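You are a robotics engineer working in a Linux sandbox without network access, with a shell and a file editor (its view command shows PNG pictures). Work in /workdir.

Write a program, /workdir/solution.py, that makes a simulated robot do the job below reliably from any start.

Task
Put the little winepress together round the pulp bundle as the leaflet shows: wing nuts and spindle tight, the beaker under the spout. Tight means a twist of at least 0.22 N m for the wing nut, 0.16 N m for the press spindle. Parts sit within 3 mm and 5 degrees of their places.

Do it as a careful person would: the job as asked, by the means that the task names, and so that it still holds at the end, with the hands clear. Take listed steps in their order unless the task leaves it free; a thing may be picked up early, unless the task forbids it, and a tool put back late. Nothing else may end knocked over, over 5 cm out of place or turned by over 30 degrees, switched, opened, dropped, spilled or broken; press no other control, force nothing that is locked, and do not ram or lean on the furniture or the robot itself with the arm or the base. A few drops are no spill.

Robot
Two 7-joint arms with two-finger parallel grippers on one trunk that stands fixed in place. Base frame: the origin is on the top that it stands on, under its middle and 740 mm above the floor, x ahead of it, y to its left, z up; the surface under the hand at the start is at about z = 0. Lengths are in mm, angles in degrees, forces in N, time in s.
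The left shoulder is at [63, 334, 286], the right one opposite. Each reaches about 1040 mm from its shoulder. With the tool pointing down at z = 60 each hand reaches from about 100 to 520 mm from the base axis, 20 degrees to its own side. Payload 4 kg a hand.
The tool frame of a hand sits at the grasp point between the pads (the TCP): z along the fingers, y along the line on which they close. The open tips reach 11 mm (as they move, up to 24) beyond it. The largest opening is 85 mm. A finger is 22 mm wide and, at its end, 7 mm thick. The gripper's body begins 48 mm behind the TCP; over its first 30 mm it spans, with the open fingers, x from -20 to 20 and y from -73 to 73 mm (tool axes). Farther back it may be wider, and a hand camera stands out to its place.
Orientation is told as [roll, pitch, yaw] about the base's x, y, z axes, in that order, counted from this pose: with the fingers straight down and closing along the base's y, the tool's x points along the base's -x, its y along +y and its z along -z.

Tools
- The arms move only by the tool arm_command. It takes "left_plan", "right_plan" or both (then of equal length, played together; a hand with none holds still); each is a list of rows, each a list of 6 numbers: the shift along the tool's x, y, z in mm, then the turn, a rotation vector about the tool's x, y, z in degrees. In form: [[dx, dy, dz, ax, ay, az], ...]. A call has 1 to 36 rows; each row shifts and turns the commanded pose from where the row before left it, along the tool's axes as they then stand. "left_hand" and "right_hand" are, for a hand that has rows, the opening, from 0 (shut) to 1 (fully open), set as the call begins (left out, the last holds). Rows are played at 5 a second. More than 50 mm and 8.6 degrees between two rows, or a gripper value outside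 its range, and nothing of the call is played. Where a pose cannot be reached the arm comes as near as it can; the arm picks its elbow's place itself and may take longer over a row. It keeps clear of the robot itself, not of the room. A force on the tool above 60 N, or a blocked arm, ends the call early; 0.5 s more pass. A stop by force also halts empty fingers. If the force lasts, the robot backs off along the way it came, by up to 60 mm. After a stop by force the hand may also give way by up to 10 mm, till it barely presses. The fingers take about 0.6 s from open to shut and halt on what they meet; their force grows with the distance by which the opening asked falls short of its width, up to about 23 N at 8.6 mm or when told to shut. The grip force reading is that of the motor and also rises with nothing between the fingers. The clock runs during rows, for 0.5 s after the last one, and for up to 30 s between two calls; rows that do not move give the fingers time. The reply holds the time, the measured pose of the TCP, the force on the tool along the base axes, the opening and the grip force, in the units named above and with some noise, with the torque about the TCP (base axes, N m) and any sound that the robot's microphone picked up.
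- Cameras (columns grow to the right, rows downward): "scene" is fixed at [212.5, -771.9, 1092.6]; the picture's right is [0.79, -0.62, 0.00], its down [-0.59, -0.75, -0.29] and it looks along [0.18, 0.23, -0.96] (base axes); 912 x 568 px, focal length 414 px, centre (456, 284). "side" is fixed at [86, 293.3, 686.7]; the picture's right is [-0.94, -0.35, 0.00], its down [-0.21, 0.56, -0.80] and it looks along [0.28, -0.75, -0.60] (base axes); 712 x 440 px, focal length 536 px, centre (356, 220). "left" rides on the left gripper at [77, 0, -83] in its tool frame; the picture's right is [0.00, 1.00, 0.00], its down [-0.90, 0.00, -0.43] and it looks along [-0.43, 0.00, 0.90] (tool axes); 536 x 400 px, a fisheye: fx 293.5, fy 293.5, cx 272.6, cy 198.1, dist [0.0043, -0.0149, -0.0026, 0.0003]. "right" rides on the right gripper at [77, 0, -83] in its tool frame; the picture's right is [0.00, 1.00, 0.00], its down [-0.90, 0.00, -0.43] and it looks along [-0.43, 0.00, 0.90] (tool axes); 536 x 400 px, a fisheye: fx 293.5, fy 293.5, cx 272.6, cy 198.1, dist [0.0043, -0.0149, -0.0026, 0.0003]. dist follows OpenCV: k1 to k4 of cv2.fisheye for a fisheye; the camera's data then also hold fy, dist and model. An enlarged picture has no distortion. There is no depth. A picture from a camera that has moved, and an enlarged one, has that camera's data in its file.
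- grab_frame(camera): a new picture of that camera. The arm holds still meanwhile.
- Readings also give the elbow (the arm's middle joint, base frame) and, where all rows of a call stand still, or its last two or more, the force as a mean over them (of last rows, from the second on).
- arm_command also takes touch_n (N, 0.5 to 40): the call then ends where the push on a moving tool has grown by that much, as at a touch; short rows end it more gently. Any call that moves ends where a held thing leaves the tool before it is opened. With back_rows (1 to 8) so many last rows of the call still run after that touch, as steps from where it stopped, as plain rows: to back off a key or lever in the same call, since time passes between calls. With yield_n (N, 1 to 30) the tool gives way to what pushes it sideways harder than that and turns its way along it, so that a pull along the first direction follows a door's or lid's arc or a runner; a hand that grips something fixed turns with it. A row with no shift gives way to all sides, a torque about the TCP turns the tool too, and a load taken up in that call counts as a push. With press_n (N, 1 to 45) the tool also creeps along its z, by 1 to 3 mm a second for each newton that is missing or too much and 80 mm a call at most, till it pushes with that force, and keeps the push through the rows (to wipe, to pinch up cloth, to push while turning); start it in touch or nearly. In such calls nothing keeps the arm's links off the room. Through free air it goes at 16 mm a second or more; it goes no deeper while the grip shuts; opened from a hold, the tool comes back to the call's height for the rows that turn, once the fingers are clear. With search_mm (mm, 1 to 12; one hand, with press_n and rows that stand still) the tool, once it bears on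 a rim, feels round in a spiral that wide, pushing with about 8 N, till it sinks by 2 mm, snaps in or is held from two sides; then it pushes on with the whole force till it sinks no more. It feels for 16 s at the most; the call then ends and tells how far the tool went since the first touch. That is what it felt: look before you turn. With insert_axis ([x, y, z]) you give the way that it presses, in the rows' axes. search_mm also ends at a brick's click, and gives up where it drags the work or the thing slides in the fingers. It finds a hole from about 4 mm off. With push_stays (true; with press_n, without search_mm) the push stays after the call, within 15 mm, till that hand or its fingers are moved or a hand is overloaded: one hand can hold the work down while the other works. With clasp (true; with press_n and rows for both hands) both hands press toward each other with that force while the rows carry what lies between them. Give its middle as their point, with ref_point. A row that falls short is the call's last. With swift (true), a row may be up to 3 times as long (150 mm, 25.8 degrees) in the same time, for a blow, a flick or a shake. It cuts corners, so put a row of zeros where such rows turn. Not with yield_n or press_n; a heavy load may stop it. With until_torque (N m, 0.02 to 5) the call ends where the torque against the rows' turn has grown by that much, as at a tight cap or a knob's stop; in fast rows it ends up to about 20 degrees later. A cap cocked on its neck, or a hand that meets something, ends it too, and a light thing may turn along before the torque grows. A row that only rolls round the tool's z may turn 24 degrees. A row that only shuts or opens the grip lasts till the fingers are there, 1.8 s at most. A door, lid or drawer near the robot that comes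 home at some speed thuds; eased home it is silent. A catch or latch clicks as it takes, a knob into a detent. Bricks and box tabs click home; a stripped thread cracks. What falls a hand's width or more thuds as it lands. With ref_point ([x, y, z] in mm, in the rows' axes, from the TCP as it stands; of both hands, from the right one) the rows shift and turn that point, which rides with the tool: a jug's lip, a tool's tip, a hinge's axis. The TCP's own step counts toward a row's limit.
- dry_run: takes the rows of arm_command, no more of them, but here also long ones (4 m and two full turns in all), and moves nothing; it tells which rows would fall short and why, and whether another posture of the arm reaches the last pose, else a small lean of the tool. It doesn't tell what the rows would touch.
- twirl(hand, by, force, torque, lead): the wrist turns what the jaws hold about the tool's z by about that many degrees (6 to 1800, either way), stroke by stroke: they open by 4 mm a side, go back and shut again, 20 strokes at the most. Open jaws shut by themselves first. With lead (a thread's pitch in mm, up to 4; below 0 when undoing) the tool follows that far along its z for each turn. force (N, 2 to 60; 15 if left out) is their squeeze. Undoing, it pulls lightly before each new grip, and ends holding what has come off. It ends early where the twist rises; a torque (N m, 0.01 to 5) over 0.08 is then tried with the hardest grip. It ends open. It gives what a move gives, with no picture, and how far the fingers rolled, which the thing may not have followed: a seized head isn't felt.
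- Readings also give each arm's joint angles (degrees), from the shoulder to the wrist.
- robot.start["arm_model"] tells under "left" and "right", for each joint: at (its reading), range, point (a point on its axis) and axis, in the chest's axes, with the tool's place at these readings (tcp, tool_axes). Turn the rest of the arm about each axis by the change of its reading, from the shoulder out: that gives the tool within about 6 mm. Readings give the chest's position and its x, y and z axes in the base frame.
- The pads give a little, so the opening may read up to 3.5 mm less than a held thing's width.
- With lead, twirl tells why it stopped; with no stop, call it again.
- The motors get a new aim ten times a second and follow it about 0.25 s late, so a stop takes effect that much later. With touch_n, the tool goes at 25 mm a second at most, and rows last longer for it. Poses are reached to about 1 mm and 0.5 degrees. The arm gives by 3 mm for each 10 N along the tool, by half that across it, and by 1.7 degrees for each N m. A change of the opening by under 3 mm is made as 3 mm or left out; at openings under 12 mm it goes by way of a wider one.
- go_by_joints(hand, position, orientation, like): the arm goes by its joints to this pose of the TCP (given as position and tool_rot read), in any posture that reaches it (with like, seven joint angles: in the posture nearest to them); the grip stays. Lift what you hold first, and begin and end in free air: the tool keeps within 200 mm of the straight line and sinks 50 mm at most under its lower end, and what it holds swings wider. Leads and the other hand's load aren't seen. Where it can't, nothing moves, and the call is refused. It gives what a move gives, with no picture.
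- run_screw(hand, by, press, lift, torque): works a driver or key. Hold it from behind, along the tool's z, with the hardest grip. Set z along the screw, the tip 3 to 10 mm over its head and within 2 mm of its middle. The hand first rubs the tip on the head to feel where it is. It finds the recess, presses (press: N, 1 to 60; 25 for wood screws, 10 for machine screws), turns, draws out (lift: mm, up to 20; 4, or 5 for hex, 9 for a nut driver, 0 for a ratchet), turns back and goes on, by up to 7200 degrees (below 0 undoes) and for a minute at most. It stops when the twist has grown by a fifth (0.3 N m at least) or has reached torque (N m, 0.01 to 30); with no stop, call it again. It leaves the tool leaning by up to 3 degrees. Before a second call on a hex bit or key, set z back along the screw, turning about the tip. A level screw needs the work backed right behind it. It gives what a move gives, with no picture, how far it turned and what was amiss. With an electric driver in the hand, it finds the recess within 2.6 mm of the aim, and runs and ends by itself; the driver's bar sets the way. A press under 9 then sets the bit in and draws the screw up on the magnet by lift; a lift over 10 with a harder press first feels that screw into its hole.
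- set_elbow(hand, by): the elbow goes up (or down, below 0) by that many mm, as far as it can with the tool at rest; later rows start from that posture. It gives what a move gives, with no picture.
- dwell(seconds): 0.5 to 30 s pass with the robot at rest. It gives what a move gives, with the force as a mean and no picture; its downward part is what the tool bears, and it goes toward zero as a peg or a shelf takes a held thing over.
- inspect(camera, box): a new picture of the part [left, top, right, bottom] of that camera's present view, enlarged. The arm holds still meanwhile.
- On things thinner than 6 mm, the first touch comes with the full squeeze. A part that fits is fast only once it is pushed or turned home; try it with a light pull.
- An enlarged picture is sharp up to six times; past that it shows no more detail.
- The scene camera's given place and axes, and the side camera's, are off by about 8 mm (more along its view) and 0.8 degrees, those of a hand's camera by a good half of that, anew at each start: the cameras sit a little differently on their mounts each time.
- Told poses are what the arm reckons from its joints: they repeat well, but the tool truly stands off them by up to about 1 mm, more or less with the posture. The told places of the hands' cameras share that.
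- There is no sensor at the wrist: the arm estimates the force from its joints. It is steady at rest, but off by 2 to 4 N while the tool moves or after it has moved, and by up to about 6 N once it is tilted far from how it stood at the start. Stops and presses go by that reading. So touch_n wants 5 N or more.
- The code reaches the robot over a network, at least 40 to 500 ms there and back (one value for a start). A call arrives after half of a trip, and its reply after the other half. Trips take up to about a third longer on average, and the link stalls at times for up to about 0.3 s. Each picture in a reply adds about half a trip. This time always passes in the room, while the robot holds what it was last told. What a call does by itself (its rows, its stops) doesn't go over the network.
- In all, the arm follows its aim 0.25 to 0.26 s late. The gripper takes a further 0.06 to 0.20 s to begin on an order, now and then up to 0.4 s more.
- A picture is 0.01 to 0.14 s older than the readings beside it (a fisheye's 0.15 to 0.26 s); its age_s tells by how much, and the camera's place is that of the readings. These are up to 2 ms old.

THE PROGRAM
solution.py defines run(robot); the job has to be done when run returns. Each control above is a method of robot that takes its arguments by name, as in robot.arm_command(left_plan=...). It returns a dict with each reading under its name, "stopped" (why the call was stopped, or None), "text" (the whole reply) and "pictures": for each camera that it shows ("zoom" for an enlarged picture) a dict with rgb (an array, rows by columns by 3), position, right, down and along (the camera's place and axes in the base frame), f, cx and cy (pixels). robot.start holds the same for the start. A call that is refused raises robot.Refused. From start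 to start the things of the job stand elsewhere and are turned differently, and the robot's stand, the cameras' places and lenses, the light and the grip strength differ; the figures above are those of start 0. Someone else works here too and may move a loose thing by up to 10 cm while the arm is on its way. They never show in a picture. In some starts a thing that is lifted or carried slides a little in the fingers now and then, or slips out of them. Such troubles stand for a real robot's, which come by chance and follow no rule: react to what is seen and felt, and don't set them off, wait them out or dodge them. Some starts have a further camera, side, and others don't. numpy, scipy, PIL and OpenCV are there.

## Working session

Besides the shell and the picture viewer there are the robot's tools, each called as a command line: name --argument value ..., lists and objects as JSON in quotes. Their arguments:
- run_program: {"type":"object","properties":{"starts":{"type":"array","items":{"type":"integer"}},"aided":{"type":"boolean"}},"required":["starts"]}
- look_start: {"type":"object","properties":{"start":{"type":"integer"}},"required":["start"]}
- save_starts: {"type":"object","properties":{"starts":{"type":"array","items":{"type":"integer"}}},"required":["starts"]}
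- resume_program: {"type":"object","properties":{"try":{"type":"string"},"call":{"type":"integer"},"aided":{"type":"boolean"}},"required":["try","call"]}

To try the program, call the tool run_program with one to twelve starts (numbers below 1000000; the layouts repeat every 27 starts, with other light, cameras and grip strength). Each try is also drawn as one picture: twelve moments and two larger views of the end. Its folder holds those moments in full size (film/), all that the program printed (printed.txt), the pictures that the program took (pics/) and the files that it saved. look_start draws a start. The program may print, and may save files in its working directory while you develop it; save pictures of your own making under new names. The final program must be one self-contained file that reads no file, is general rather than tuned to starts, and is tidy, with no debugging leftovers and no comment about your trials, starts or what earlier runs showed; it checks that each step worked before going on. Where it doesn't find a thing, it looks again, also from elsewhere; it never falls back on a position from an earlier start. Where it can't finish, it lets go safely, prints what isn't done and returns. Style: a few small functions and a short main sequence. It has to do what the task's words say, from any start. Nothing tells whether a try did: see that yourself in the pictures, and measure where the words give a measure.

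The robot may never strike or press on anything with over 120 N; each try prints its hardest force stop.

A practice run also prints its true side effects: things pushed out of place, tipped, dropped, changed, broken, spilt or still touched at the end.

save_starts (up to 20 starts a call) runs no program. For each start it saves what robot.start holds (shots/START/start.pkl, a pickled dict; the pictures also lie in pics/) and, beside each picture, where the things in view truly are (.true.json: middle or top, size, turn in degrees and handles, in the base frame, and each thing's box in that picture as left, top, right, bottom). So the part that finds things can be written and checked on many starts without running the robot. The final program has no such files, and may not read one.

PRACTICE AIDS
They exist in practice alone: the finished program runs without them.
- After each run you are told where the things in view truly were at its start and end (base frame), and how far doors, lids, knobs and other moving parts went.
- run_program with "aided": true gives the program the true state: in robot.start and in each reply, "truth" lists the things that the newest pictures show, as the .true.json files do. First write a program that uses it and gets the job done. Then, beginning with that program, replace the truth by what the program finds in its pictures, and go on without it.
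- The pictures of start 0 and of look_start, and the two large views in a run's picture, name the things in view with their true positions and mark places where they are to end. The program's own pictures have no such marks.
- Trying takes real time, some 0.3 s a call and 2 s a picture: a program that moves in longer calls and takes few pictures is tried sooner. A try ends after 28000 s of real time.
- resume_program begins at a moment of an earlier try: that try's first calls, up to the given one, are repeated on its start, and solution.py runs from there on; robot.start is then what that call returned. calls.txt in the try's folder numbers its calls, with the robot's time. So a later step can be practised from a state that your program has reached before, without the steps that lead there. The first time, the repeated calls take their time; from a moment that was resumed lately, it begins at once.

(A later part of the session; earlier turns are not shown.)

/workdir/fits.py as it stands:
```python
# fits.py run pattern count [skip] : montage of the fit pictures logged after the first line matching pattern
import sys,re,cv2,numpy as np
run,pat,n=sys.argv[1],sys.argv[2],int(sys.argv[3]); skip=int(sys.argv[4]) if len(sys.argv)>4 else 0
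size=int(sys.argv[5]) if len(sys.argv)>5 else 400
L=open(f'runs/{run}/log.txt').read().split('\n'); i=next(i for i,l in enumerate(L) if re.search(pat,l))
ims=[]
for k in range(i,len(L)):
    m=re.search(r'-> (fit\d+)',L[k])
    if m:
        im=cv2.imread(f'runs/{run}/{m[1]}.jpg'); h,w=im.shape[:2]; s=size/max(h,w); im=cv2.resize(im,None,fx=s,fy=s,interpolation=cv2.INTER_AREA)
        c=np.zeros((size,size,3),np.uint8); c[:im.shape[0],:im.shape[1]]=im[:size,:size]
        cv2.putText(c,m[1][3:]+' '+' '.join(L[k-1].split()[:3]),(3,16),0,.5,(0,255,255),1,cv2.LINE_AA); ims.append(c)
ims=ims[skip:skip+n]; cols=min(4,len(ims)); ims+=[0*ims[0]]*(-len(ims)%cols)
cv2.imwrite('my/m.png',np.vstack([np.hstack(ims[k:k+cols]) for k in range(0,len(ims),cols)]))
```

run_program --starts '[51,52,53,54,55,56,57,58]'

```text
start 51: the program ran to its end; ended at 1221 s after 631 calls; force stops 0; side effects: none; picture: runs/030_start51/film.png
truly, at the start (base frame, mm): winepress base middle [363.0, -410.0, 101.0], turned -90.0 degrees; oak stave middle [127.0, -90.0, 52.0], turned -94.0 degrees; oak stave middle [123.0, -142.0, 52.0], turned -94.0 degrees; oak stave middle [119.0, -194.0, 52.0], turned -94.0 degrees; oak stave middle [175.0, -93.0, 52.0], turned -94.0 degrees; oak stave middle [171.0, -145.0, 52.0], turned -94.0 degrees; oak stave middle [167.0, -197.0, 52.0], turned -94.0 degrees; oak stave middle [223.0, -97.0, 52.0], turned -94.0 degrees; oak stave middle [219.0, -149.0, 52.0], turned -94.0 degrees; oak stave middle [215.0, -201.0, 52.0], turned -94.0 degrees; tied pulp bundle middle [92.0, -629.0, 28.0], turned -46.0 degrees; steel hoop middle [418.0, -140.0, 10.0], turned -88.0 degrees; wooden follower middle [111.0, -775.0, 22.0], turned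 -174.0 degrees; crossbeam middle [554.0, -692.0, 9.0], turned 96.0 degrees; juice beaker middle [137.0, -461.0, 19.0], turned 28.0 degrees; wing nut middle [530.0, -414.0, 10.0], turned -154.0 degrees
truly, at the end (base frame, mm): winepress base middle [363.0, -410.0, 101.0], turned -90.0 degrees; oak stave middle [435.0, -448.0, 105.0], turned -130.0 degrees; oak stave middle [360.0, -461.0, 105.0], turned 150.0 degrees; oak stave middle [400.0, -351.0, 105.0], turned 170.0 degrees; oak stave middle [449.0, -410.0, 105.0], turned 90.0 degrees; oak stave middle [436.0, -372.0, 105.0], turned 130.0 degrees; oak stave middle [400.0, -468.0, 105.0], turned -170.0 degrees; oak stave middle [334.0, -389.0, 105.0], turned 70.0 degrees; oak stave middle [334.0, -430.0, 105.0], turned 110.0 degrees; oak stave middle [360.0, -358.0, 105.0], turned -150.0 degrees; tied pulp bundle middle [390.0, -410.0, 106.0], turned -91.0 degrees; steel hoop middle [392.0, -409.0, 146.0], turned 167.0 degrees; wooden follower middle [391.0, -410.0, 136.0], turned -159.0 degrees; crossbeam middle [390.0, -410.0, 181.0], turned 90.0 degrees; juice beaker middle [274.0, -410.0, 23.0], turned -16.0 degrees; wing nut middle [389.0, -535.0, 201.0], turned -58.0 degrees
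The winepress is together.

start 52: the program ran to its end; ended at 1942 s after 1127 calls; force stops 0; side effects: none; picture: runs/030_start52/film.png
truly, at the start (base frame, mm): winepress base middle [380.0, -326.0, 101.0], turned 0.0 degrees; oak stave middle [89.0, -63.0, 52.0], turned -80.0 degrees; oak stave middle [99.0, -114.0, 52.0], turned -80.0 degrees; oak stave middle [108.0, -165.0, 52.0], turned -80.0 degrees; oak stave middle [137.0, -54.0, 52.0], turned -80.0 degrees; oak stave middle [146.0, -105.0, 52.0], turned -80.0 degrees; oak stave middle [155.0, -156.0, 52.0], turned -80.0 degrees; oak stave middle [184.0, -45.0, 52.0], turned -80.0 degrees; oak stave middle [193.0, -97.0, 52.0], turned -80.0 degrees; oak stave middle [203.0, -148.0, 52.0], turned -80.0 degrees; tied pulp bundle middle [196.0, -543.0, 34.0], turned -120.0 degrees; steel hoop middle [364.0, -26.0, 10.0], turned -74.0 degrees; wooden follower middle [257.0, -711.0, 22.0], turned 98.0 degrees; crossbeam middle [438.0, -622.0, 9.0], turned -90.0 degrees; juice beaker middle [543.0, -541.0, 19.0], turned 159.0 degrees; wing nut middle [136.0, -429.0, 10.0], turned -8.0 degrees
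truly, at the end (base frame, mm): winepress base middle [380.0, -326.0, 101.0], turned 0.0 degrees; oak stave middle [89.0, -62.0, 52.0], turned -80.0 degrees; oak stave middle [98.0, -114.0, 52.0], turned -80.0 degrees; oak stave middle [360.0, -355.0, 105.0], turned 161.0 degrees; oak stave middle [136.0, -54.0, 52.0], turned -80.0 degrees; oak stave middle [146.0, -105.0, 52.0], turned -80.0 degrees; oak stave middle [384.0, -149.0, 17.0], turned -152.0 degrees; oak stave middle [184.0, -46.0, 52.0], turned -80.0 degrees; oak stave middle [193.0, -97.0, 52.0], turned -80.0 degrees; oak stave middle [202.0, -148.0, 52.0], turned -80.0 degrees; tied pulp bundle middle [380.0, -299.0, 106.0], turned -105.0 degrees; steel hoop middle [364.0, -26.0, 10.0], turned -74.0 degrees; wooden follower middle [257.0, -711.0, 22.0], turned 98.0 degrees; crossbeam middle [438.0, -622.0, 9.0], turned -90.0 degrees; juice beaker middle [543.0, -541.0, 19.0], turned 159.0 degrees; wing nut middle [136.0, -429.0, 10.0], turned -8.0 degrees
Stopped: the stave lies where it cannot be gripped. Not done: staves, hoop, follower, crossbeam, wing nuts, tightening the wing nuts, spindle, tightening the spindle, beaker

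start 53: the program ran to its end; ended at 1444 s after 632 calls; force stops 0; side effects: none; picture: runs/030_start53/film.png
truly, at the start (base frame, mm): winepress base middle [305.0, -86.0, 101.0], turned -1.0 degrees; oak stave middle [128.0, 205.0, 52.0], turned -79.0 degrees; oak stave middle [138.0, 154.0, 52.0], turned -79.0 degrees; oak stave middle [148.0, 103.0, 52.0], turned -79.0 degrees; oak stave middle [175.0, 214.0, 52.0], turned -79.0 degrees; oak stave middle [185.0, 163.0, 52.0], turned -79.0 degrees; oak stave middle [195.0, 112.0, 52.0], turned -79.0 degrees; oak stave middle [222.0, 223.0, 52.0], turned -79.0 degrees; oak stave middle [232.0, 172.0, 52.0], turned -79.0 degrees; oak stave middle [242.0, 121.0, 52.0], turned -79.0 degrees; tied pulp bundle middle [257.0, -313.0, 33.0], turned 98.0 degrees; steel hoop middle [407.0, 147.0, 10.0], turned -160.0 degrees; wooden follower middle [167.0, -510.0, 22.0], turned -66.0 degrees; crossbeam middle [635.0, -414.0, 9.0], turned -85.0 degrees; juice beaker middle [137.0, -255.0, 19.0], turned -20.0 degrees; wing nut middle [386.0, -299.0, 10.0], turned 103.0 degrees
truly, at the end (base frame, mm): winepress base middle [305.0, -86.0, 101.0], turned -1.0 degrees; oak stave middle [344.0, -14.0, 105.0], turned 140.0 degrees; oak stave middle [306.0, 0.0, 105.0], turned 179.0 degrees; oak stave middle [267.0, -13.0, 105.0], turned -140.0 degrees; oak stave middle [247.0, -48.0, 105.0], turned 79.0 degrees; oak stave middle [284.0, -115.0, 105.0], turned 159.0 degrees; oak stave middle [325.0, -115.0, 105.0], turned -161.0 degrees; oak stave middle [364.0, -49.0, 105.0], turned -81.0 degrees; oak stave middle [253.0, -88.0, 105.0], turned -62.0 degrees; oak stave middle [356.0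, -90.0, 105.0], turned -120.0 degrees; tied pulp bundle middle [303.0, -61.0, 106.0], turned 140.0 degrees; steel hoop middle [306.0, -59.0, 146.0], turned 154.0 degrees; wooden follower middle [306.0, -60.0, 136.0], turned 9.0 degrees; crossbeam middle [306.0, -60.0, 181.0], turned 179.0 degrees; juice beaker middle [302.0, -176.0, 23.0], turned -111.0 degrees; wing nut middle [430.0, -60.0, 201.0], turned 2.0 degrees
The winepress is together.

start 54: the program ran to its end; ended at 1471 s after 663 calls; force stops 0; side effects: none; picture: runs/030_start54/film.png
truly, at the start (base frame, mm): winepress base middle [409.0, -510.0, 101.0], turned -87.0 degrees; oak stave middle [201.0, -160.0, 52.0], turned -98.0 degrees; oak stave middle [194.0, -212.0, 52.0], turned -98.0 degrees; oak stave middle [187.0, -264.0, 52.0], turned -98.0 degrees; oak stave middle [249.0, -167.0, 52.0], turned -98.0 degrees; oak stave middle [242.0, -218.0, 52.0], turned -98.0 degrees; oak stave middle [235.0, -270.0, 52.0], turned -98.0 degrees; oak stave middle [296.0, -173.0, 52.0], turned -98.0 degrees; oak stave middle [290.0, -225.0, 52.0], turned -98.0 degrees; oak stave middle [283.0, -276.0, 52.0], turned -98.0 degrees; tied pulp bundle middle [164.0, -692.0, 33.0], turned 40.0 degrees; steel hoop middle [440.0, -135.0, 10.0], turned -72.0 degrees; wooden follower middle [246.0, -850.0, 22.0], turned -82.0 degrees; crossbeam middle [555.0, -824.0, 9.0], turned -169.0 degrees; juice beaker middle [159.0, -390.0, 19.0], turned -33.0 degrees; wing nut middle [245.0, -508.0, 10.0], turned -59.0 degrees
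truly, at the end (base frame, mm): winepress base middle [408.0, -511.0, 101.0], turned -87.0 degrees; oak stave middle [404.0, -460.0, 105.0], turned -147.0 degrees; oak stave middle [408.0, -563.0, 105.0], turned 152.0 degrees; oak stave middle [449.0, -568.0, 105.0], turned -167.0 degrees; oak stave middle [479.0, -470.0, 105.0], turned -47.0 degrees; oak stave middle [381.0, -533.0, 105.0], turned 112.0 degrees; oak stave middle [495.0, -507.0, 105.0], turned 93.0 degrees; oak stave middle [443.0, -451.0, 105.0], turned 173.0 degrees; oak stave middle [483.0, -545.0, 105.0], turned 53.0 degrees; oak stave middle [379.0, -492.0, 105.0], turned 73.0 degrees; tied pulp bundle middle [436.0, -510.0, 106.0], turned 41.0 degrees; steel hoop middle [437.0, -510.0, 146.0], turned -101.0 degrees; wooden follower middle [437.0, -509.0, 136.0], turned -83.0 degrees; crossbeam middle [436.0, -509.0, 181.0], turned 93.0 degrees; juice beaker middle [321.0, -515.0, 23.0], turned -154.0 degrees; wing nut middle [429.0, -385.0, 201.0], turned -40.0 degrees
The winepress is together.

start 55: the program ran to its end; ended at 1277 s after 591 calls; force stops 0; side effects: none; picture: runs/030_start55/film.png
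truly, at the start (base frame, mm): winepress base middle [377.0, -517.0, 101.0], turned -90.0 degrees; oak stave middle [227.0, -166.0, 52.0], turned -107.0 degrees; oak stave middle [213.0, -216.0, 52.0], turned -107.0 degrees; oak stave middle [198.0, -265.0, 52.0], turned -107.0 degrees; oak stave middle [273.0, -179.0, 52.0], turned -107.0 degrees; oak stave middle [259.0, -229.0, 52.0], turned -107.0 degrees; oak stave middle [244.0, -279.0, 52.0], turned -107.0 degrees; oak stave middle [319.0, -193.0, 52.0], turned -107.0 degrees; oak stave middle [305.0, -243.0, 52.0], turned -107.0 degrees; oak stave middle [290.0, -293.0, 52.0], turned -107.0 degrees; tied pulp bundle middle [344.0, -763.0, 34.0], turned -99.0 degrees; steel hoop middle [435.0, -245.0, 10.0], turned -90.0 degrees; wooden follower middle [80.0, -817.0, 22.0], turned -103.0 degrees; crossbeam middle [651.0, -713.0, 9.0], turned 141.0 degrees; juice beaker middle [133.0, -448.0, 19.0], turned -38.0 degrees; wing nut middle [192.0, -591.0, 10.0], turned -36.0 degrees
truly, at the end (base frame, mm): winepress base middle [380.0, -523.0, 101.0], turned -87.0 degrees; oak stave middle [454.0, -557.0, 105.0], turned 53.0 degrees; oak stave middle [351.0, -545.0, 105.0], turned 113.0 degrees; oak stave middle [465.0, -518.0, 105.0], turned 93.0 degrees; oak stave middle [414.0, -462.0, 105.0], turned 173.0 degrees; oak stave middle [375.0, -471.0, 105.0], turned -147.0 degrees; oak stave middle [379.0, -575.0, 105.0], turned 153.0 degrees; oak stave middle [398.0, -117.0, 5.0], turned -139.0 degrees; oak stave middle [450.0, -482.0, 105.0], turned -47.0 degrees; oak stave middle [349.0, -503.0, 105.0], turned 73.0 degrees; tied pulp bundle middle [406.0, -523.0, 106.0], turned 168.0 degrees; steel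 hoop middle [404.0, -523.0, 146.0], turned 9.0 degrees; wooden follower middle [402.0, -522.0, 136.0], turned -116.0 degrees; crossbeam middle [398.0, -521.0, 196.0], turned 89.0 degrees; juice beaker middle [133.0, -448.0, 19.0], turned -38.0 degrees; wing nut middle [192.0, -591.0, 10.0], turned -36.0 degrees
Stopped: row 1 steps farther than a row can; nothing moved. Not done: crossbeam, wing nuts, tightening the wing nuts, spindle, tightening the spindle, beaker

start 56: the program ran to its end; ended at 1388 s after 620 calls; force stops 0; side effects: none; picture: runs/030_start56/film.png
truly, at the start (base frame, mm): winepress base middle [365.0, -503.0, 101.0], turned -95.0 degrees; oak stave middle [205.0, -161.0, 52.0], turned -123.0 degrees; oak stave middle [177.0, -205.0, 52.0], turned -123.0 degrees; oak stave middle [148.0, -249.0, 52.0], turned -123.0 degrees; oak stave middle [245.0, -187.0, 52.0], turned -123.0 degrees; oak stave middle [217.0, -231.0, 52.0], turned -123.0 degrees; oak stave middle [189.0, -275.0, 52.0], turned -123.0 degrees; oak stave middle [285.0, -214.0, 52.0], turned -123.0 degrees; oak stave middle [257.0, -257.0, 52.0], turned -123.0 degrees; oak stave middle [229.0, -301.0, 52.0], turned -123.0 degrees; tied pulp bundle middle [324.0, -755.0, 34.0], turned -85.0 degrees; steel hoop middle [452.0, -207.0, 10.0], turned -82.0 degrees; wooden follower middle [155.0, -909.0, 22.0], turned -158.0 degrees; crossbeam middle [445.0, -825.0, 9.0], turned -90.0 degrees; juice beaker middle [177.0, -491.0, 19.0], turned -62.0 degrees; wing nut middle [205.0, -711.0, 10.0], turned 136.0 degrees
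truly, at the end (base frame, mm): winepress base middle [364.0, -503.0, 101.0], turned -95.0 degrees; oak stave middle [367.0, -451.0, 105.0], turned -155.0 degrees; oak stave middle [407.0, -448.0, 105.0], turned 165.0 degrees; oak stave middle [441.0, -471.0, 105.0], turned 125.0 degrees; oak stave middle [434.0, -547.0, 105.0], turned -135.0 degrees; oak stave middle [358.0, -555.0, 105.0], turned 145.0 degrees; oak stave middle [397.0, -564.0, 105.0], turned -175.0 degrees; oak stave middle [338.0, -480.0, 105.0], turned 64.0 degrees; oak stave middle [334.0, -521.0, 105.0], turned 105.0 degrees; oak stave middle [451.0, -511.0, 105.0], turned 85.0 degrees; tied pulp bundle middle [391.0, -505.0, 106.0], turned -164.0 degrees; steel hoop middle [393.0, -506.0, 146.0], turned -25.0 degrees; wooden follower middle [392.0, -506.0, 136.0], turned -163.0 degrees; crossbeam middle [392.0, -506.0, 181.0], turned -95.0 degrees; juice beaker middle [276.0, -495.0, 23.0], turned -85.0 degrees; wing nut middle [402.0, -381.0, 201.0], turned -35.0 degrees
The winepress is together.

start 57: the program ran to its end; ended at 1424 s after 699 calls; force stops 0; side effects: none; picture: runs/030_start57/film.png
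truly, at the start (base frame, mm): winepress base middle [347.0, -323.0, 101.0], turned 1.0 degrees; oak stave middle [125.0, -4.0, 52.0], turned -73.0 degrees; oak stave middle [140.0, -54.0, 52.0], turned -73.0 degrees; oak stave middle [156.0, -103.0, 52.0], turned -73.0 degrees; oak stave middle [170.0, 10.0, 52.0], turned -73.0 degrees; oak stave middle [186.0, -39.0, 52.0], turned -73.0 degrees; oak stave middle [202.0, -89.0, 52.0], turned -73.0 degrees; oak stave middle [216.0, 25.0, 52.0], turned -73.0 degrees; oak stave middle [232.0, -25.0, 52.0], turned -73.0 degrees; oak stave middle [247.0, -75.0, 52.0], turned -73.0 degrees; tied pulp bundle middle [267.0, -543.0, 34.0], turned -103.0 degrees; steel hoop middle [409.0, -12.0, 10.0], turned -112.0 degrees; wooden follower middle [82.0, -671.0, 22.0], turned 145.0 degrees; crossbeam middle [572.0, -519.0, 9.0], turned 174.0 degrees; juice beaker middle [245.0, -740.0, 19.0], turned 43.0 degrees; wing nut middle [380.0, -533.0, 10.0], turned -46.0 degrees
truly, at the end (base frame, mm): winepress base middle [347.0, -327.0, 101.0], turned 1.0 degrees; oak stave middle [296.0, -330.0, 105.0], turned -58.0 degrees; oak stave middle [308.0, -255.0, 105.0], turned -138.0 degrees; oak stave middle [328.0, -356.0, 105.0], turned 162.0 degrees; oak stave middle [288.0, -291.0, 105.0], turned -98.0 degrees; oak stave middle [368.0, -355.0, 105.0], turned -158.0 degrees; oak stave middle [345.0, -240.0, 105.0], turned 2.0 degrees; oak stave middle [405.0, -288.0, 105.0], turned -78.0 degrees; oak stave middle [399.0, -328.0, 105.0], turned 62.0 degrees; oak stave middle [383.0, -253.0, 105.0], turned 142.0 degrees; tied pulp bundle middle [346.0, -301.0, 106.0], turned -162.0 degrees; steel hoop middle [346.0,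 -300.0, 146.0], turned 157.0 degrees; wooden follower middle [347.0, -301.0, 136.0], turned 131.0 degrees; crossbeam middle [347.0, -300.0, 181.0], turned -179.0 degrees; juice beaker middle [348.0, -416.0, 23.0], turned -1.0 degrees; wing nut middle [471.0, -297.0, 201.0], turned 158.0 degrees
The winepress is together.

start 58: the program ran to its end; ended at 1172 s after 589 calls; force stops 0; side effects: none; picture: runs/030_start58/film.png
truly, at the start (base frame, mm): winepress base middle [354.0, -451.0, 101.0], turned -89.0 degrees; oak stave middle [156.0, -135.0, 52.0], turned -94.0 degrees; oak stave middle [152.0, -187.0, 52.0], turned -94.0 degrees; oak stave middle [148.0, -239.0, 52.0], turned -94.0 degrees; oak stave middle [204.0, -139.0, 52.0], turned -94.0 degrees; oak stave middle [200.0, -191.0, 52.0], turned -94.0 degrees; oak stave middle [196.0, -243.0, 52.0], turned -94.0 degrees; oak stave middle [252.0, -143.0, 52.0], turned -94.0 degrees; oak stave middle [248.0, -195.0, 52.0], turned -94.0 degrees; oak stave middle [244.0, -246.0, 52.0], turned -94.0 degrees; tied pulp bundle middle [87.0, -629.0, 28.0], turned 20.0 degrees; steel hoop middle [425.0, -165.0, 10.0], turned 28.0 degrees; wooden follower middle [242.0, -896.0, 22.0], turned 22.0 degrees; crossbeam middle [445.0, -775.0, 9.0], turned -90.0 degrees; juice beaker middle [174.0, -401.0, 19.0], turned 111.0 degrees; wing nut middle [352.0, -666.0, 10.0], turned -49.0 degrees
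truly, at the end (base frame, mm): winepress base middle [354.0, -451.0, 101.0], turned -89.0 degrees; oak stave middle [350.0, -399.0, 105.0], turned -150.0 degrees; oak stave middle [392.0, -509.0, 105.0], turned -169.0 degrees; oak stave middle [390.0, -391.0, 105.0], turned 171.0 degrees; oak stave middle [427.0, -487.0, 105.0], turned -129.0 degrees; oak stave middle [352.0, -503.0, 105.0], turned 150.0 degrees; oak stave middle [426.0, -411.0, 105.0], turned 131.0 degrees; oak stave middle [325.0, -431.0, 105.0], turned 71.0 degrees; oak stave middle [441.0, -449.0, 105.0], turned 91.0 degrees; oak stave middle [326.0, -472.0, 105.0], turned 111.0 degrees; tied pulp bundle middle [381.0, -451.0, 106.0], turned -10.0 degrees; steel hoop middle [382.0, -450.0, 146.0], turned 119.0 degrees; wooden follower middle [382.0, -452.0, 136.0], turned 22.0 degrees; crossbeam middle [381.0, -449.0, 181.0], turned -89.0 degrees; juice beaker middle [264.0, -455.0, 23.0], turned 62.0 degrees; wing nut middle [378.0, -325.0, 201.0], turned 149.0 degrees
The winepress is together.
```

```bash
cd /workdir; python3 an.py 030 | cut -c1-760
```

```text
030_start51 
  bundle0@124: L0.3 L0.3 H0.29 H0.28 put1.5 L0.27 off [1.1 1.1 0.3] 1.1 <the bundle sits badly@100> L0.25 L0.25 H0.29 H0.31 put2.0 L0.27 off [-0.1 -0.2 0.4] 0.9
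  hoop0@464: L0.59 L0.6 H0.58 H0.54 put-6.0 L0.6 off [1.7 0.5 0.4] 0.2
  beam0@531: L0.6 L0.6 H0.6 H0.53 put29.7 FEEL(it sank and bears agai) put0.2 L0.54 off [-0.5 0.5 -0.3] 0.4
  nut0@672: stop L0.48 L0.48 H0.45 H0.46 put-0.2 stop L0.43 L0.48 {left the tool; the commanded pose is now the measu} SEARCH found[83 -768 8 92 -21 111] <the nut has slipped out@596> stop L0.49 L0.48 H0.42 H0.53 put-0.0 L0.54 L0.58 H0.46 H0.48 put5.2 FEEL(it sank and bears agai) put0.8 L0.49 off [-1.1 0.3 0.3] 0.2
  spindle0@1049: L0.36 L0.36 H0.35 H0.36 P0.31[-2.7, 4.0, 0.2] put21.2 FEEL(it sank and bears agai) put2.3 L0.36 off [-2.3 -1.8 1.6] 0.3
  tightspindle0@1186: L0.41 str12 pr0.41 L0.47 P0.45[1.1, -3.7, -0.3] off [2.3 1. 0.6] 1.6
030_start52 
  bundle0@101: L0.31 L0.31 H0.28 H0.26 put0.2 L0.32 off [0.7 -0.5 0.8] 1.3
  END: L0.56 L0.55 H0.58 {heard: thud } <stopped in row 12 (right hand): the held thing left the tool@153> SEARCH found[425 -126 3 90 0 -60] stop L0.2 SEARCH found[426 -126 2 91 -1 -62] stop L0.2 SEARCH found[425 -126 3 90 -1 -60] stop L0.22 SEARCH found[425 -128 3 90 0 -61] stop L0.26 SEARCH found[426 -126 3 90 0 -60] stop L0.2 SEARCH found[425 -127 2 90 0 -60] stop L0.22 SEARCH found[425 -125 3 91 0 -61] stop L0.2 SEARCH found[343 -173 3 90 1 120] stop L0.26 SEARCH found[425 -126 3 90 0 -59] <the stave does not show clearly@461> stop L0.22 SEARCH found[424 -126 4 90 0 -60] stop L0.21 SEARCH found[425 -126 2 89 0 -59] stop L0.2 SEARCH found[425 -126 4 90 0 -59] stop L0.21 SEARCH found[424 -126 3 9
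030_start53 
  bundle0@191: L0.28 L0.31 H0.23 H0.23 [-2.2 0.7 -3.1 1.2 4.9 -0.7] put0.6 L0.25 off [0.1 -2.1 1. ] 1.1 <the bundle sits badly@123> L0.28 L0.28 H0.22 H0.26 put3.8 L0.28 off [-5.2 -3.7 0. ] 2.5 <the bundle sits badly@156> L0.26 L0.28 H0.25 H0.24 put-0.7 L0.25 off [-1.5 -1.4 -0.3] 1.0
  hoop0@588: L0.54 L0.53 H0.53 [0.4 -0.7 0.2 3.7 -0.2 -0.2] H0.51 put-7.0 L0.55 off [1.1 0.3 0. ] 0.1
  nut1@829: stop L0.45 L0.45 H0.46 H0.52 put0.1 L0.54 L0.54 H0.5 H0.48 put3.9 FEEL(it sank and bears agai) put-0.8 L0.43 off [0.1 0.1 0.1] 0.5
030_start54 
  bundle0@164: L0.31 L0.31 {left the tool; the commanded pose is now the measu} SEARCH found[164 -692 4 1 0 0] <the bundle has slipped out@123> L0.3 L0.31 H0.32 H0.27 put0.5 L0.29 off [0.4 -0.4 1.8] 0.5
  stave6@461: L0.61 L0.61 H0.62 H0.46 put15.0 FEEL() put-2.5 L0.42 off [0.8 0.1 0.1] 1.9
  hoop0@575: L0.65 L0.66 H0.47 H0.54 put-5.9 L0.63 off [0.8 -0.2 0.4] 0.1
  beam0@651: L0.68 L0.68 H0.61 H0.58 [0.5 -0.0 3.8 0.2 -0.2 -0.1] put29.3 FEEL(it sank and bears agai) put-0.5 L0.62 off [0.2 1.6 -0.1] 0.5
  nut0@726: stop L0.51 L0.52 H0.43 H0.54 put-3.1 L0.56 L0.52 H0.56 H0.51 put3.7 FEEL(it sank and bears agai) put-0.5 L0.49 off [-0.5 -0.4 0.5] 0.7
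  nut1@930: stop L0.49 L0.51 H0.45 H0.57 put-2.7 L0.52 L0.54 {left the tool; the commanded pose is now the measu} SEARCH found[574 -813 9 91 11 93] <the nut has slipped out@808> stop L0.34 L0.35 H0.56 [-0.2 -0.6 0.2 0.3 -21.7 -0.5] H0.58 put1.0 stop L0.53 L0.52 H0.5 H0.52 put-0.7 L0.57 L0.58 H0.56 H0.51 put3.8 FEEL(it sank and bears agai) put-1.7 L0.49 off [0.3 -0.6 0.6] 1.3
  spindle0@1269: L0.39 L0.38 H0.39 H0.36 P0.35[0.7, 3.5, -0.4] put3.0 L0.55 off [-0.8 1.4 0.9] 1.3
  tightspindle0@1429: L0.44 str12 pr0.87 L0.53 P0.49[-0.7, -2.3, 0.4] off [1.7 -0.7 0.4] 2.0
030_start55 
  bundle0@152: L0.34 L0.36 H0.34 H0.27 put-0.2 L0.3 off [1.4 -1.2 0.1] 1.2 <the bundle sits badly@121> L0.28 L0.28 H0.28 H0.29 put-0.6 L0.31 off [0.7 -1.3 0.4] 0.8
  stave8@550: L0.61 L0.58 H0.53 H0.52 put15.3 FEEL() put-2.3 L0.56 off [0.8 0.3 -0.7] 0.5
  hoop0@1099: L0.6 L0.6 H0.6 H0.53 put0.6 L0.58 off [2.1 0.5 -0.1] 0.0 <the hoop sits badly@587> L0.62 L0.61 H0.58 H0.53 put15.8 FEEL() put13.6 H0.53 [-0.3 0.1 0.4 -0.2 3.6 -0.1] put13.6 FEEL() put13.4 <the hoop does not go into its place@657> H0.23 [1.3 0.3 0.1 -21.0 -27.7 29.5] put28.7 FEEL() put28.3 H0.21 [3.5 -0.2 10.4 -18.6 -25.7 27.7] put26.7 FEEL() put26.3 H0.21 [8.1 0.2 0.1 -21.8 -26.7 23.4] put26.4 FEEL() put25.8 H0.23 [3.3 0.2 -1.4 -20.7 -23.8 23.2] put26.0 FEEL() put25.8 L0.16 SEARCH found[370 -73 0 0 0 0] L0.23 SEARCH found[369 -74 0 0 0 0] L0.28 SEARCH found[369 -74 0 0 0 0] L0.19 SEARCH found[
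  follower0@1158: L0.65 L0.64 H0.6 H0.58 put16.0 FEEL() put-1.0 L0.52 P0.32[2.4, -5.2, -1.9] off [-0.1 1.5 -0.3] 0.3
  END: L0.68 L0.68 H0.64 H0.52 put28.5 FEEL(it sank and bears agai) put14.5 H0.61 [-2.7 -0.2 13.9 -0.2 9.7 0.4] P0.32[4.1, 11.1, 4.5] {left the tool; the commanded pose is now the measu} <UP row 1 steps farther than a row can; nothing moved@1202> SEARCH
030_start56 
  bundle0@151: L0.3 L0.31 H0.27 H0.25 put0.6 L0.26 off [1.2 0.9 0.9] 2.5 <the bundle sits badly@120> L0.24 L0.25 H0.25 H0.24 put0.3 L0.26 off [-0.1 0.4 0.3] 1.8
  stave8@511: L0.61 L0.6 H0.59 H0.45 P0.35[-2.3, 1.8, 0.1] put0.4 L0.48 off [-1.3 -0.1 -0.2] 1.5
  hoop0@547: L0.55 L0.54 H0.54 H0.5 put-6.8 L0.59 off [0.3 -0.6 -0.3] 0.2
  nut1@811: stop L0.46 L0.47 H0.46 H0.43 put-4.3 stop L0.45 L0.46 H0.48 H0.54 put-2.5 L0.51 L0.54 H0.52 H0.5 P0.39[0.6, -2.4, 0.4] put4.2 FEEL(it sank and bears agai) put-0.7 L0.47 off [-1. 0.4 -0.5] 1.0
  spindle0@1192: stop L0.35 L0.35 H0.41 H0.37 put-2.5 L0.31 L0.32 H0.33 H0.38 P0.29[-3.1, 5.8, -0.2] put1.7 L0.47 off [-2.5 -0.5 1.1] 1.3
  tightspindle0@1347: L0.41 str12 pr0.95 L0.52 P0.47[1.0, -4.8, 0.2] off [2.3 -0.4 0.4] 2.0
  beaker0@1383: L0.49 L0.49 H0.4 H0.45 P0.36[-3.0, 0.4, 0.2] put0.2 L0.48 off [-0.4 -0.2 0.9] 0.6
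030_start57 
  bundle0@138: L0.3 L0.33 H0.31 H0.29 put0.6 L0.28 off [-0.5 -1.5 0.3] 0.7 <the bundle sits badly@110> L0.29 L0.29 H0.28 H0.3 put1.4 L0.29 off [-0.7 -1.1 1.4] 1.2
  stave6@410: L0.56 L0.56 <the fingers missed the stave@366> L0.59 L0.57 H0.53 H0.49 put-0.3 L0.55 off [0.3 0.9 -0.1] 0.3
  stave7@448: L0.49 L0.49 H0.55 H0.52 put13.8 FEEL(it sank and bears agai) put0.0 L0.53 off [0.3 0.1 -0. ] 0.3
  hoop0@516: L0.55 L0.56 H0.55 H0.54 put-5.6 L0.57 off [0.1 -0.1 0.5] 0.1
  nut1@766: stop L0.46 L0.48 H0.47 H0.44 put-2.6 stop L0.48 L0.48 {left the tool; the commanded pose is now the measu} SEARCH found[74 -651 -1 1 0 -4] <the nut has slipped out@724> L0.55 L0.56 H0.49 H0.47 put-0.1 L0.46 off [-0.2 0.1 -0.7] 1.8
  beaker0@1420: L0.49 L0.49 H0.47 H0.45 put-0.7 L0.51 off [-0.2 -2.7 1. ] 0.8 <the beaker sits badly@1387> L0.48 L0.48 H0.44 H0.45 put-0.6 L0.48 off [-0.5 -1.3 0.7] 0.6
030_start58 
  bundle0@123: L0.24 L0.24 H0.24 H0.22 put0.9 L0.23 off [0.5 -1.5 -0.7] 0.7 <the bundle sits badly@98> L0.22 L0.23 H0.21 H0.2 put-0.7 L0.24 off [0.2 -0.3 0. ] 1.6
  stave5@333: L0.55 L0.56 H0.46 H0.51 put15.8 FEEL(it sank and bears agai) put0.6 L0.41 off [-0.1 1.3 -0. ] 1.0
  stave6@368: L0.51 L0.52 H0.51 H0.48 P0.37[-2.4, 0.2, -0.0] put0.2 L0.49 off [0.2 -0.8 -0.4] 0.2
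  hoop0@469: L0.57 L0.56 H0.54 H0.47 put-4.8 L0.53 off [0.7 0.4 -0. ] 0.3
  beam0@538: L0.59 L0.59 H0.56 H0.48 put28.6 FEEL(it sank and bears agai) put-1.4 L0.54 off [-0.2 1.7 -0.8] 0.8
  nut0@601: stop L0.47 L0.47 H0.47 H0.5 put-0.7 L0.48 L0.51 H0.49 H0.44 P0.42[1.1, -3.8, -0.4] put4.5 FEEL(it sank and bears agai) put0.1 L0.46 off [0.8 0.6 -0.3] 0.8
  nut1@666: stop L0.46 L0.47 H0.46 H0.49 put-2.6 L0.49 L0.48 H0.47 H0.46 put3.8 FEEL(it sank and bears agai) put-0.7 L0.45 off [-0.6 1. -1.1] 0.9
  tightnut0@815: L0.46 str12 pr0.54 L0.41 P0.37[-1.2, -2.9, 0.1] off [-0. -0.1 -0.5] 0.7
  tightnut1@961: L0.45 str12 pr0.54 L0.46 P0.41[0.3, 3.1, -0.2] off [0.2 0.1 -1.3] 0.6
  spindle0@995: L0.27 L0.29 H0.31 H0.34 P0.26[-3.7, 1.8, -0.6] put1.6 L0.4 off [-1.9 -0.3 0.6] 2.4
  tightspindle0@1138: L0.38 str12 pr0.91 L0.46 P0.43[2.4, -2.8, 0.5] off [3.2 1.1 0.7] 2.1
```

```bash
cd /workdir; tail -22 runs/030_start55/log.txt | cut -c1-230; awk '/STATE stave8/{f=1} f' runs/030_start55/log.txt | grep -v "fit[0-9]\|travel" | sed -n 12,36p | cut -c1-170
```

```text
  travel [332.8 -37.5 350.    0.   15.  -43. ] cost 7 7 top 350.0
   t 1244.9 7 {'right_hand': 1.0} [332.8 -38.4 350.1   0.   15.1 -42.9] err [-0.6 -0.7 -0.3  0.   0.1 -0.1] F [-1.9, 0.0, -1.3] Tz -0.04 w 85.2 J [33, 13, -3, 85, -14, 85, 103] 
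  travel [ 435.9 -193.2  350.     0.    15.   -70. ] cost 7 7 top 350.0
   t 1248.5 7 {'right_hand': 1.0} [ 436.1 -193.8  350.     0.    15.   -70.2] err [-0.6 -0.  -0.2 -0.1  0.   0.2] F [-1.6, 1.6, 0.0] Tz -0.24 w 85.2 J [15, 13, 8, 85, -16, 85, 105] 
  travel [ 457.  -378.7  350.     0.    15.   -97. ] cost 7 7 top 350.0
   t 1252.1 7 {'right_hand': 1.0} [ 456.9 -379.4  349.2    0.    15.1  -96.9] err [-0.9 -0.1  0.6  0.   0.1 -0.1] F [-0.2, 0.7, -0.3] Tz -0.23 w 85.2 J [-2, 14, 22, 86, -20, 86, 109] 
  travel [ 391.6 -553.7  350.     0.    15.  -124. ] cost 7 7 top 350.0
   t 1255.9 7 {'right_hand': 1.0} [ 391.7 -554.   350.3    0.    15.  -124. ] err [-0.2  0.2 -0.3  0.   0.  -0. ] F [-0.4, 1.7, 0.4] Tz -0.39 w 85.2 J [-21, 14, 32, 86, -22, 87, 111] 
  travel [ 253.9 -679.8  350.     0.    15.  -151. ] cost 7 7 top 350.0
   t 1259.5 7 {'right_hand': 1.0} [ 253.7 -679.6  349.9   -0.2   15.1 -151. ] err [-0.1 -0.3  0.   0.2  0.1 -0. ] F [0.0, 1.9, -0.5] Tz -0.32 w 85.2 J [-39, 16, 45, 86, -25, 89, 114] 
  travel [  74.  -729.8  350.     0.    15.  -178. ] cost 7 7 top 350.0
   t 1263.1 7 {'right_hand': 1.0} [  73.8 -729.3  349.9    0.    14.9 -178.1] err [-0.2 -0.4  0.  -0.  -0.1  0.1] F [0.2, 1.5, -0.5] Tz -0.34 w 85.2 J [-59, 17, 55, 87, -27, 90, 117] 
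  candidate beam [ 455.3 -743.6   -0.1   -0.     0.2   86.6] 0.11 0.01
  candidate beam [ 458.3 -699.8   -0.2    0.     0.    86.1] 0.11 0.02
  candidate beam [ 450.  -789.1   -0.    -0.     0.1   85. ] 0.14 0.01
  candidate beam [ 333.9 -616.2    0.1   -0.1    0.   118.7] 0.06 0.0
  candidate beam [ 380.3 -626.2    0.1   -0.2    0.   124.6] 0.05 0.0
  candidate beam [ 355.5 -595.1    0.1   -0.1   -0.4  131.3] 0.09 0.02
  candidate beam [ 416.1 -742.8    0.1   -0.1   -0.    95.7] 0.13 0.0
  candidate beam [ 459.1 -655.    -0.1    0.    -0.1   87.3] 0.21 0.02
  travel [ 158.4 -697.1  400.    -0.    15.    15. ] cost 23 23 top 400.0
   t 1276.8 23 {'right_hand': 1.0} [ 158.7 -697.4  399.5    0.1   15.3   15. ] err [-0.3 -0.4  0.4 -0.1  0.3 -0. ] F [-1.8, -1.2, -0.8] Tz -0.04 w 85.2 J [-12, 44, 113, 82, -31, 102, -49] 
hold hoop 0.6 moved [-0.6 -0.1  0.4 -0.3 -0.1  0.3]
   t 576.5 18  [ 404.3 -454.6  213.8   -0.6    0.1  179.9] err [ 0.   0.   0.   0.1 -0.1  0.4] F [0.1, 0.5, -0.2] Tz -0.15 w 15.2 J [-68, 28, -67, 107, 28, 64, -10] 
hold hoop 0.53 moved [ 0.1 -0.  -0.2  0.1 -0.  -0. ]
press 0.34 moved [-1.1 -1.   0.  -0.  -0.   0.1]
   t 579.1 2  [ 403.8 -453.7  213.4   -0.4    0.5 -179.6] err [0.6 0.1 0.2 0.2 0.1 0.3] F [-0.1, 0.1, -2.0] Tz -0.07 w 15.2 J [-68, 28, -67, 108, 29, 63, -10] 
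   t 582.2 7 {'touch_n': 8} [ 403.9 -453.1  176.2   -0.4    0.5 -179.6] err [  0.8  -0.5 -12.1   0.2   0.1   0.3] F [1.3, -1.1, -0.6] Tz -0.1 w 15.2 J [-64, 31, -63, 112,
put short by [ 0.8 -0.4 -0.6  0.   0.3 -0. ] 0.6
   t 583.6 1 {'right_hand': 0.3317647058823529} [ 403.1 -453.9  176.    -0.4    0.5 -179.6] err [-0.1  0.3  0.2  0.2  0.1  0.3] F [1.1, -1.2, -0.4] Tz -0.03 w 28.5 J [-65
   t 585.5 5  [ 402.9 -454.   230.9   -0.3    0.5 -179.6] err [-0.2  0.4  0.3  0.1  0.1  0.3] F [-0.9, 0.1, -0.3] Tz -0.22 w 28.5 J [-69, 26, -67, 106, 26, 65, -7] 
   t 587.2 1 {'right_hand': 1.0} [ 403.1 -453.8  230.7   -0.4    0.4 -179.6] err [-0.   0.2  0.5  0.2  0.   0.3] F [-0.7, 0.1, -0.3] Tz -0.23 w 84.9 J [-69, 26, -67, 106,
locate hoop 0.58 [ 405.3 -516.9  135.2    0.     0.   -14.8] moved [ 2.1  0.3 -0.1  0.1  0.1 -0. ]
press 0.32 moved [ 0.8 -0.  -0.   0.  -0.  -0. ]
offset hoop [ 2.1  0.5 -0.1] 0.0
TROUBLE the hoop sits badly
grip hoop direct 0.03 [ 405.5 -579.9  169.4    0.     0.  -179.8] 15
   t 591.3 5 {'right_hand': 1.0} [ 405.  -580.8  224.1   -0.2   -0.2  180. ] err [-0.5  1.   0.3  0.2 -0.2  0.2] F [-0.6, 1.2, -0.1] Tz -0.27 w 84.9 J [-76, 35, -64, 95, 
locate hoop 0.62 [ 406.1 -516.9  134.9   -0.1   -0.   -14.8] moved [ 0.8  0.2 -0.3 -0.2 -0.   0. ]
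   t 593.9 3  [ 406.4 -578.8  224.1    0.2    0.2  180. ] err [-0.4 -0.1  0.5 -0.  -0.   0.4] F [-0.8, -2.1, -0.6] Tz -0.2 w 84.9 J [-76, 34, -64, 96, 33, 70, 5] 
locate hoop 0.61 [ 406.3 -516.8  134.9   -0.2   -0.   -14.8] moved [ 0.1  0.2 -0.1 -0.   0.   0. ]
   t 596.2 3  [ 406.5 -580.1  224.1   -0.2   -0.2 -179.5] err [-0.4  0.3  0.7  0.2 -0.2  0. ] F [-0.3, 0.9, -0.1] Tz -0.06 w 84.9 J [-76, 35, -64, 95, 33, 71, 6] 
   t 598.1 1 {'right_hand': 0.32941176470588235} [ 406.5 -580.1  224.1   -0.2   -0.2 -179.5] err [-0.4  0.3  0.7  0.2 -0.2  0. ] F [-0.3, 0.9, -0.1] Tz -0.05 w 27.9 J [-7
   t 601.5 8 {'touch_n': 10} [ 406.8 -579.8  169.    -0.2   -0.2 -179.5] err [-0.1 -0.   0.8  0.2 -0.2  0. ] F [-0.1, -0.9, 1.5] Tz -0.11 w 27.9 J [-73, 38, -59, 101, 37,
   t 603.0 1 {'right_hand': 0.0} [ 406.8 -579.7  169.3   -0.2   -0.1 -179.4] err [-0.1 -0.1  0.5  0.2 -0.1 -0.1] F [-0.1, -0.6, 1.0] Tz -0.1 w 15.2 J [-73, 38, -59, 101, 
   t 605.6 8  [ 406.9 -580.4  219.5    0.    -0.1 -179.5] err [-0.1  0.6  0.3 -0.  -0.1  0. ] F [-1.2, -1.4, -3.7] Tz -0.19 w 15.2 J [-75, 35, -63, 96, 33, 70, 5] 
hold hoop 0.58 moved [-1.3 -0.3  0.4  0.   0.4 -0.6]
```

```bash
cd /workdir; python3 fits.py 030_start55 "STATE stave8" 12 4 330
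```

```text
(no output)
```

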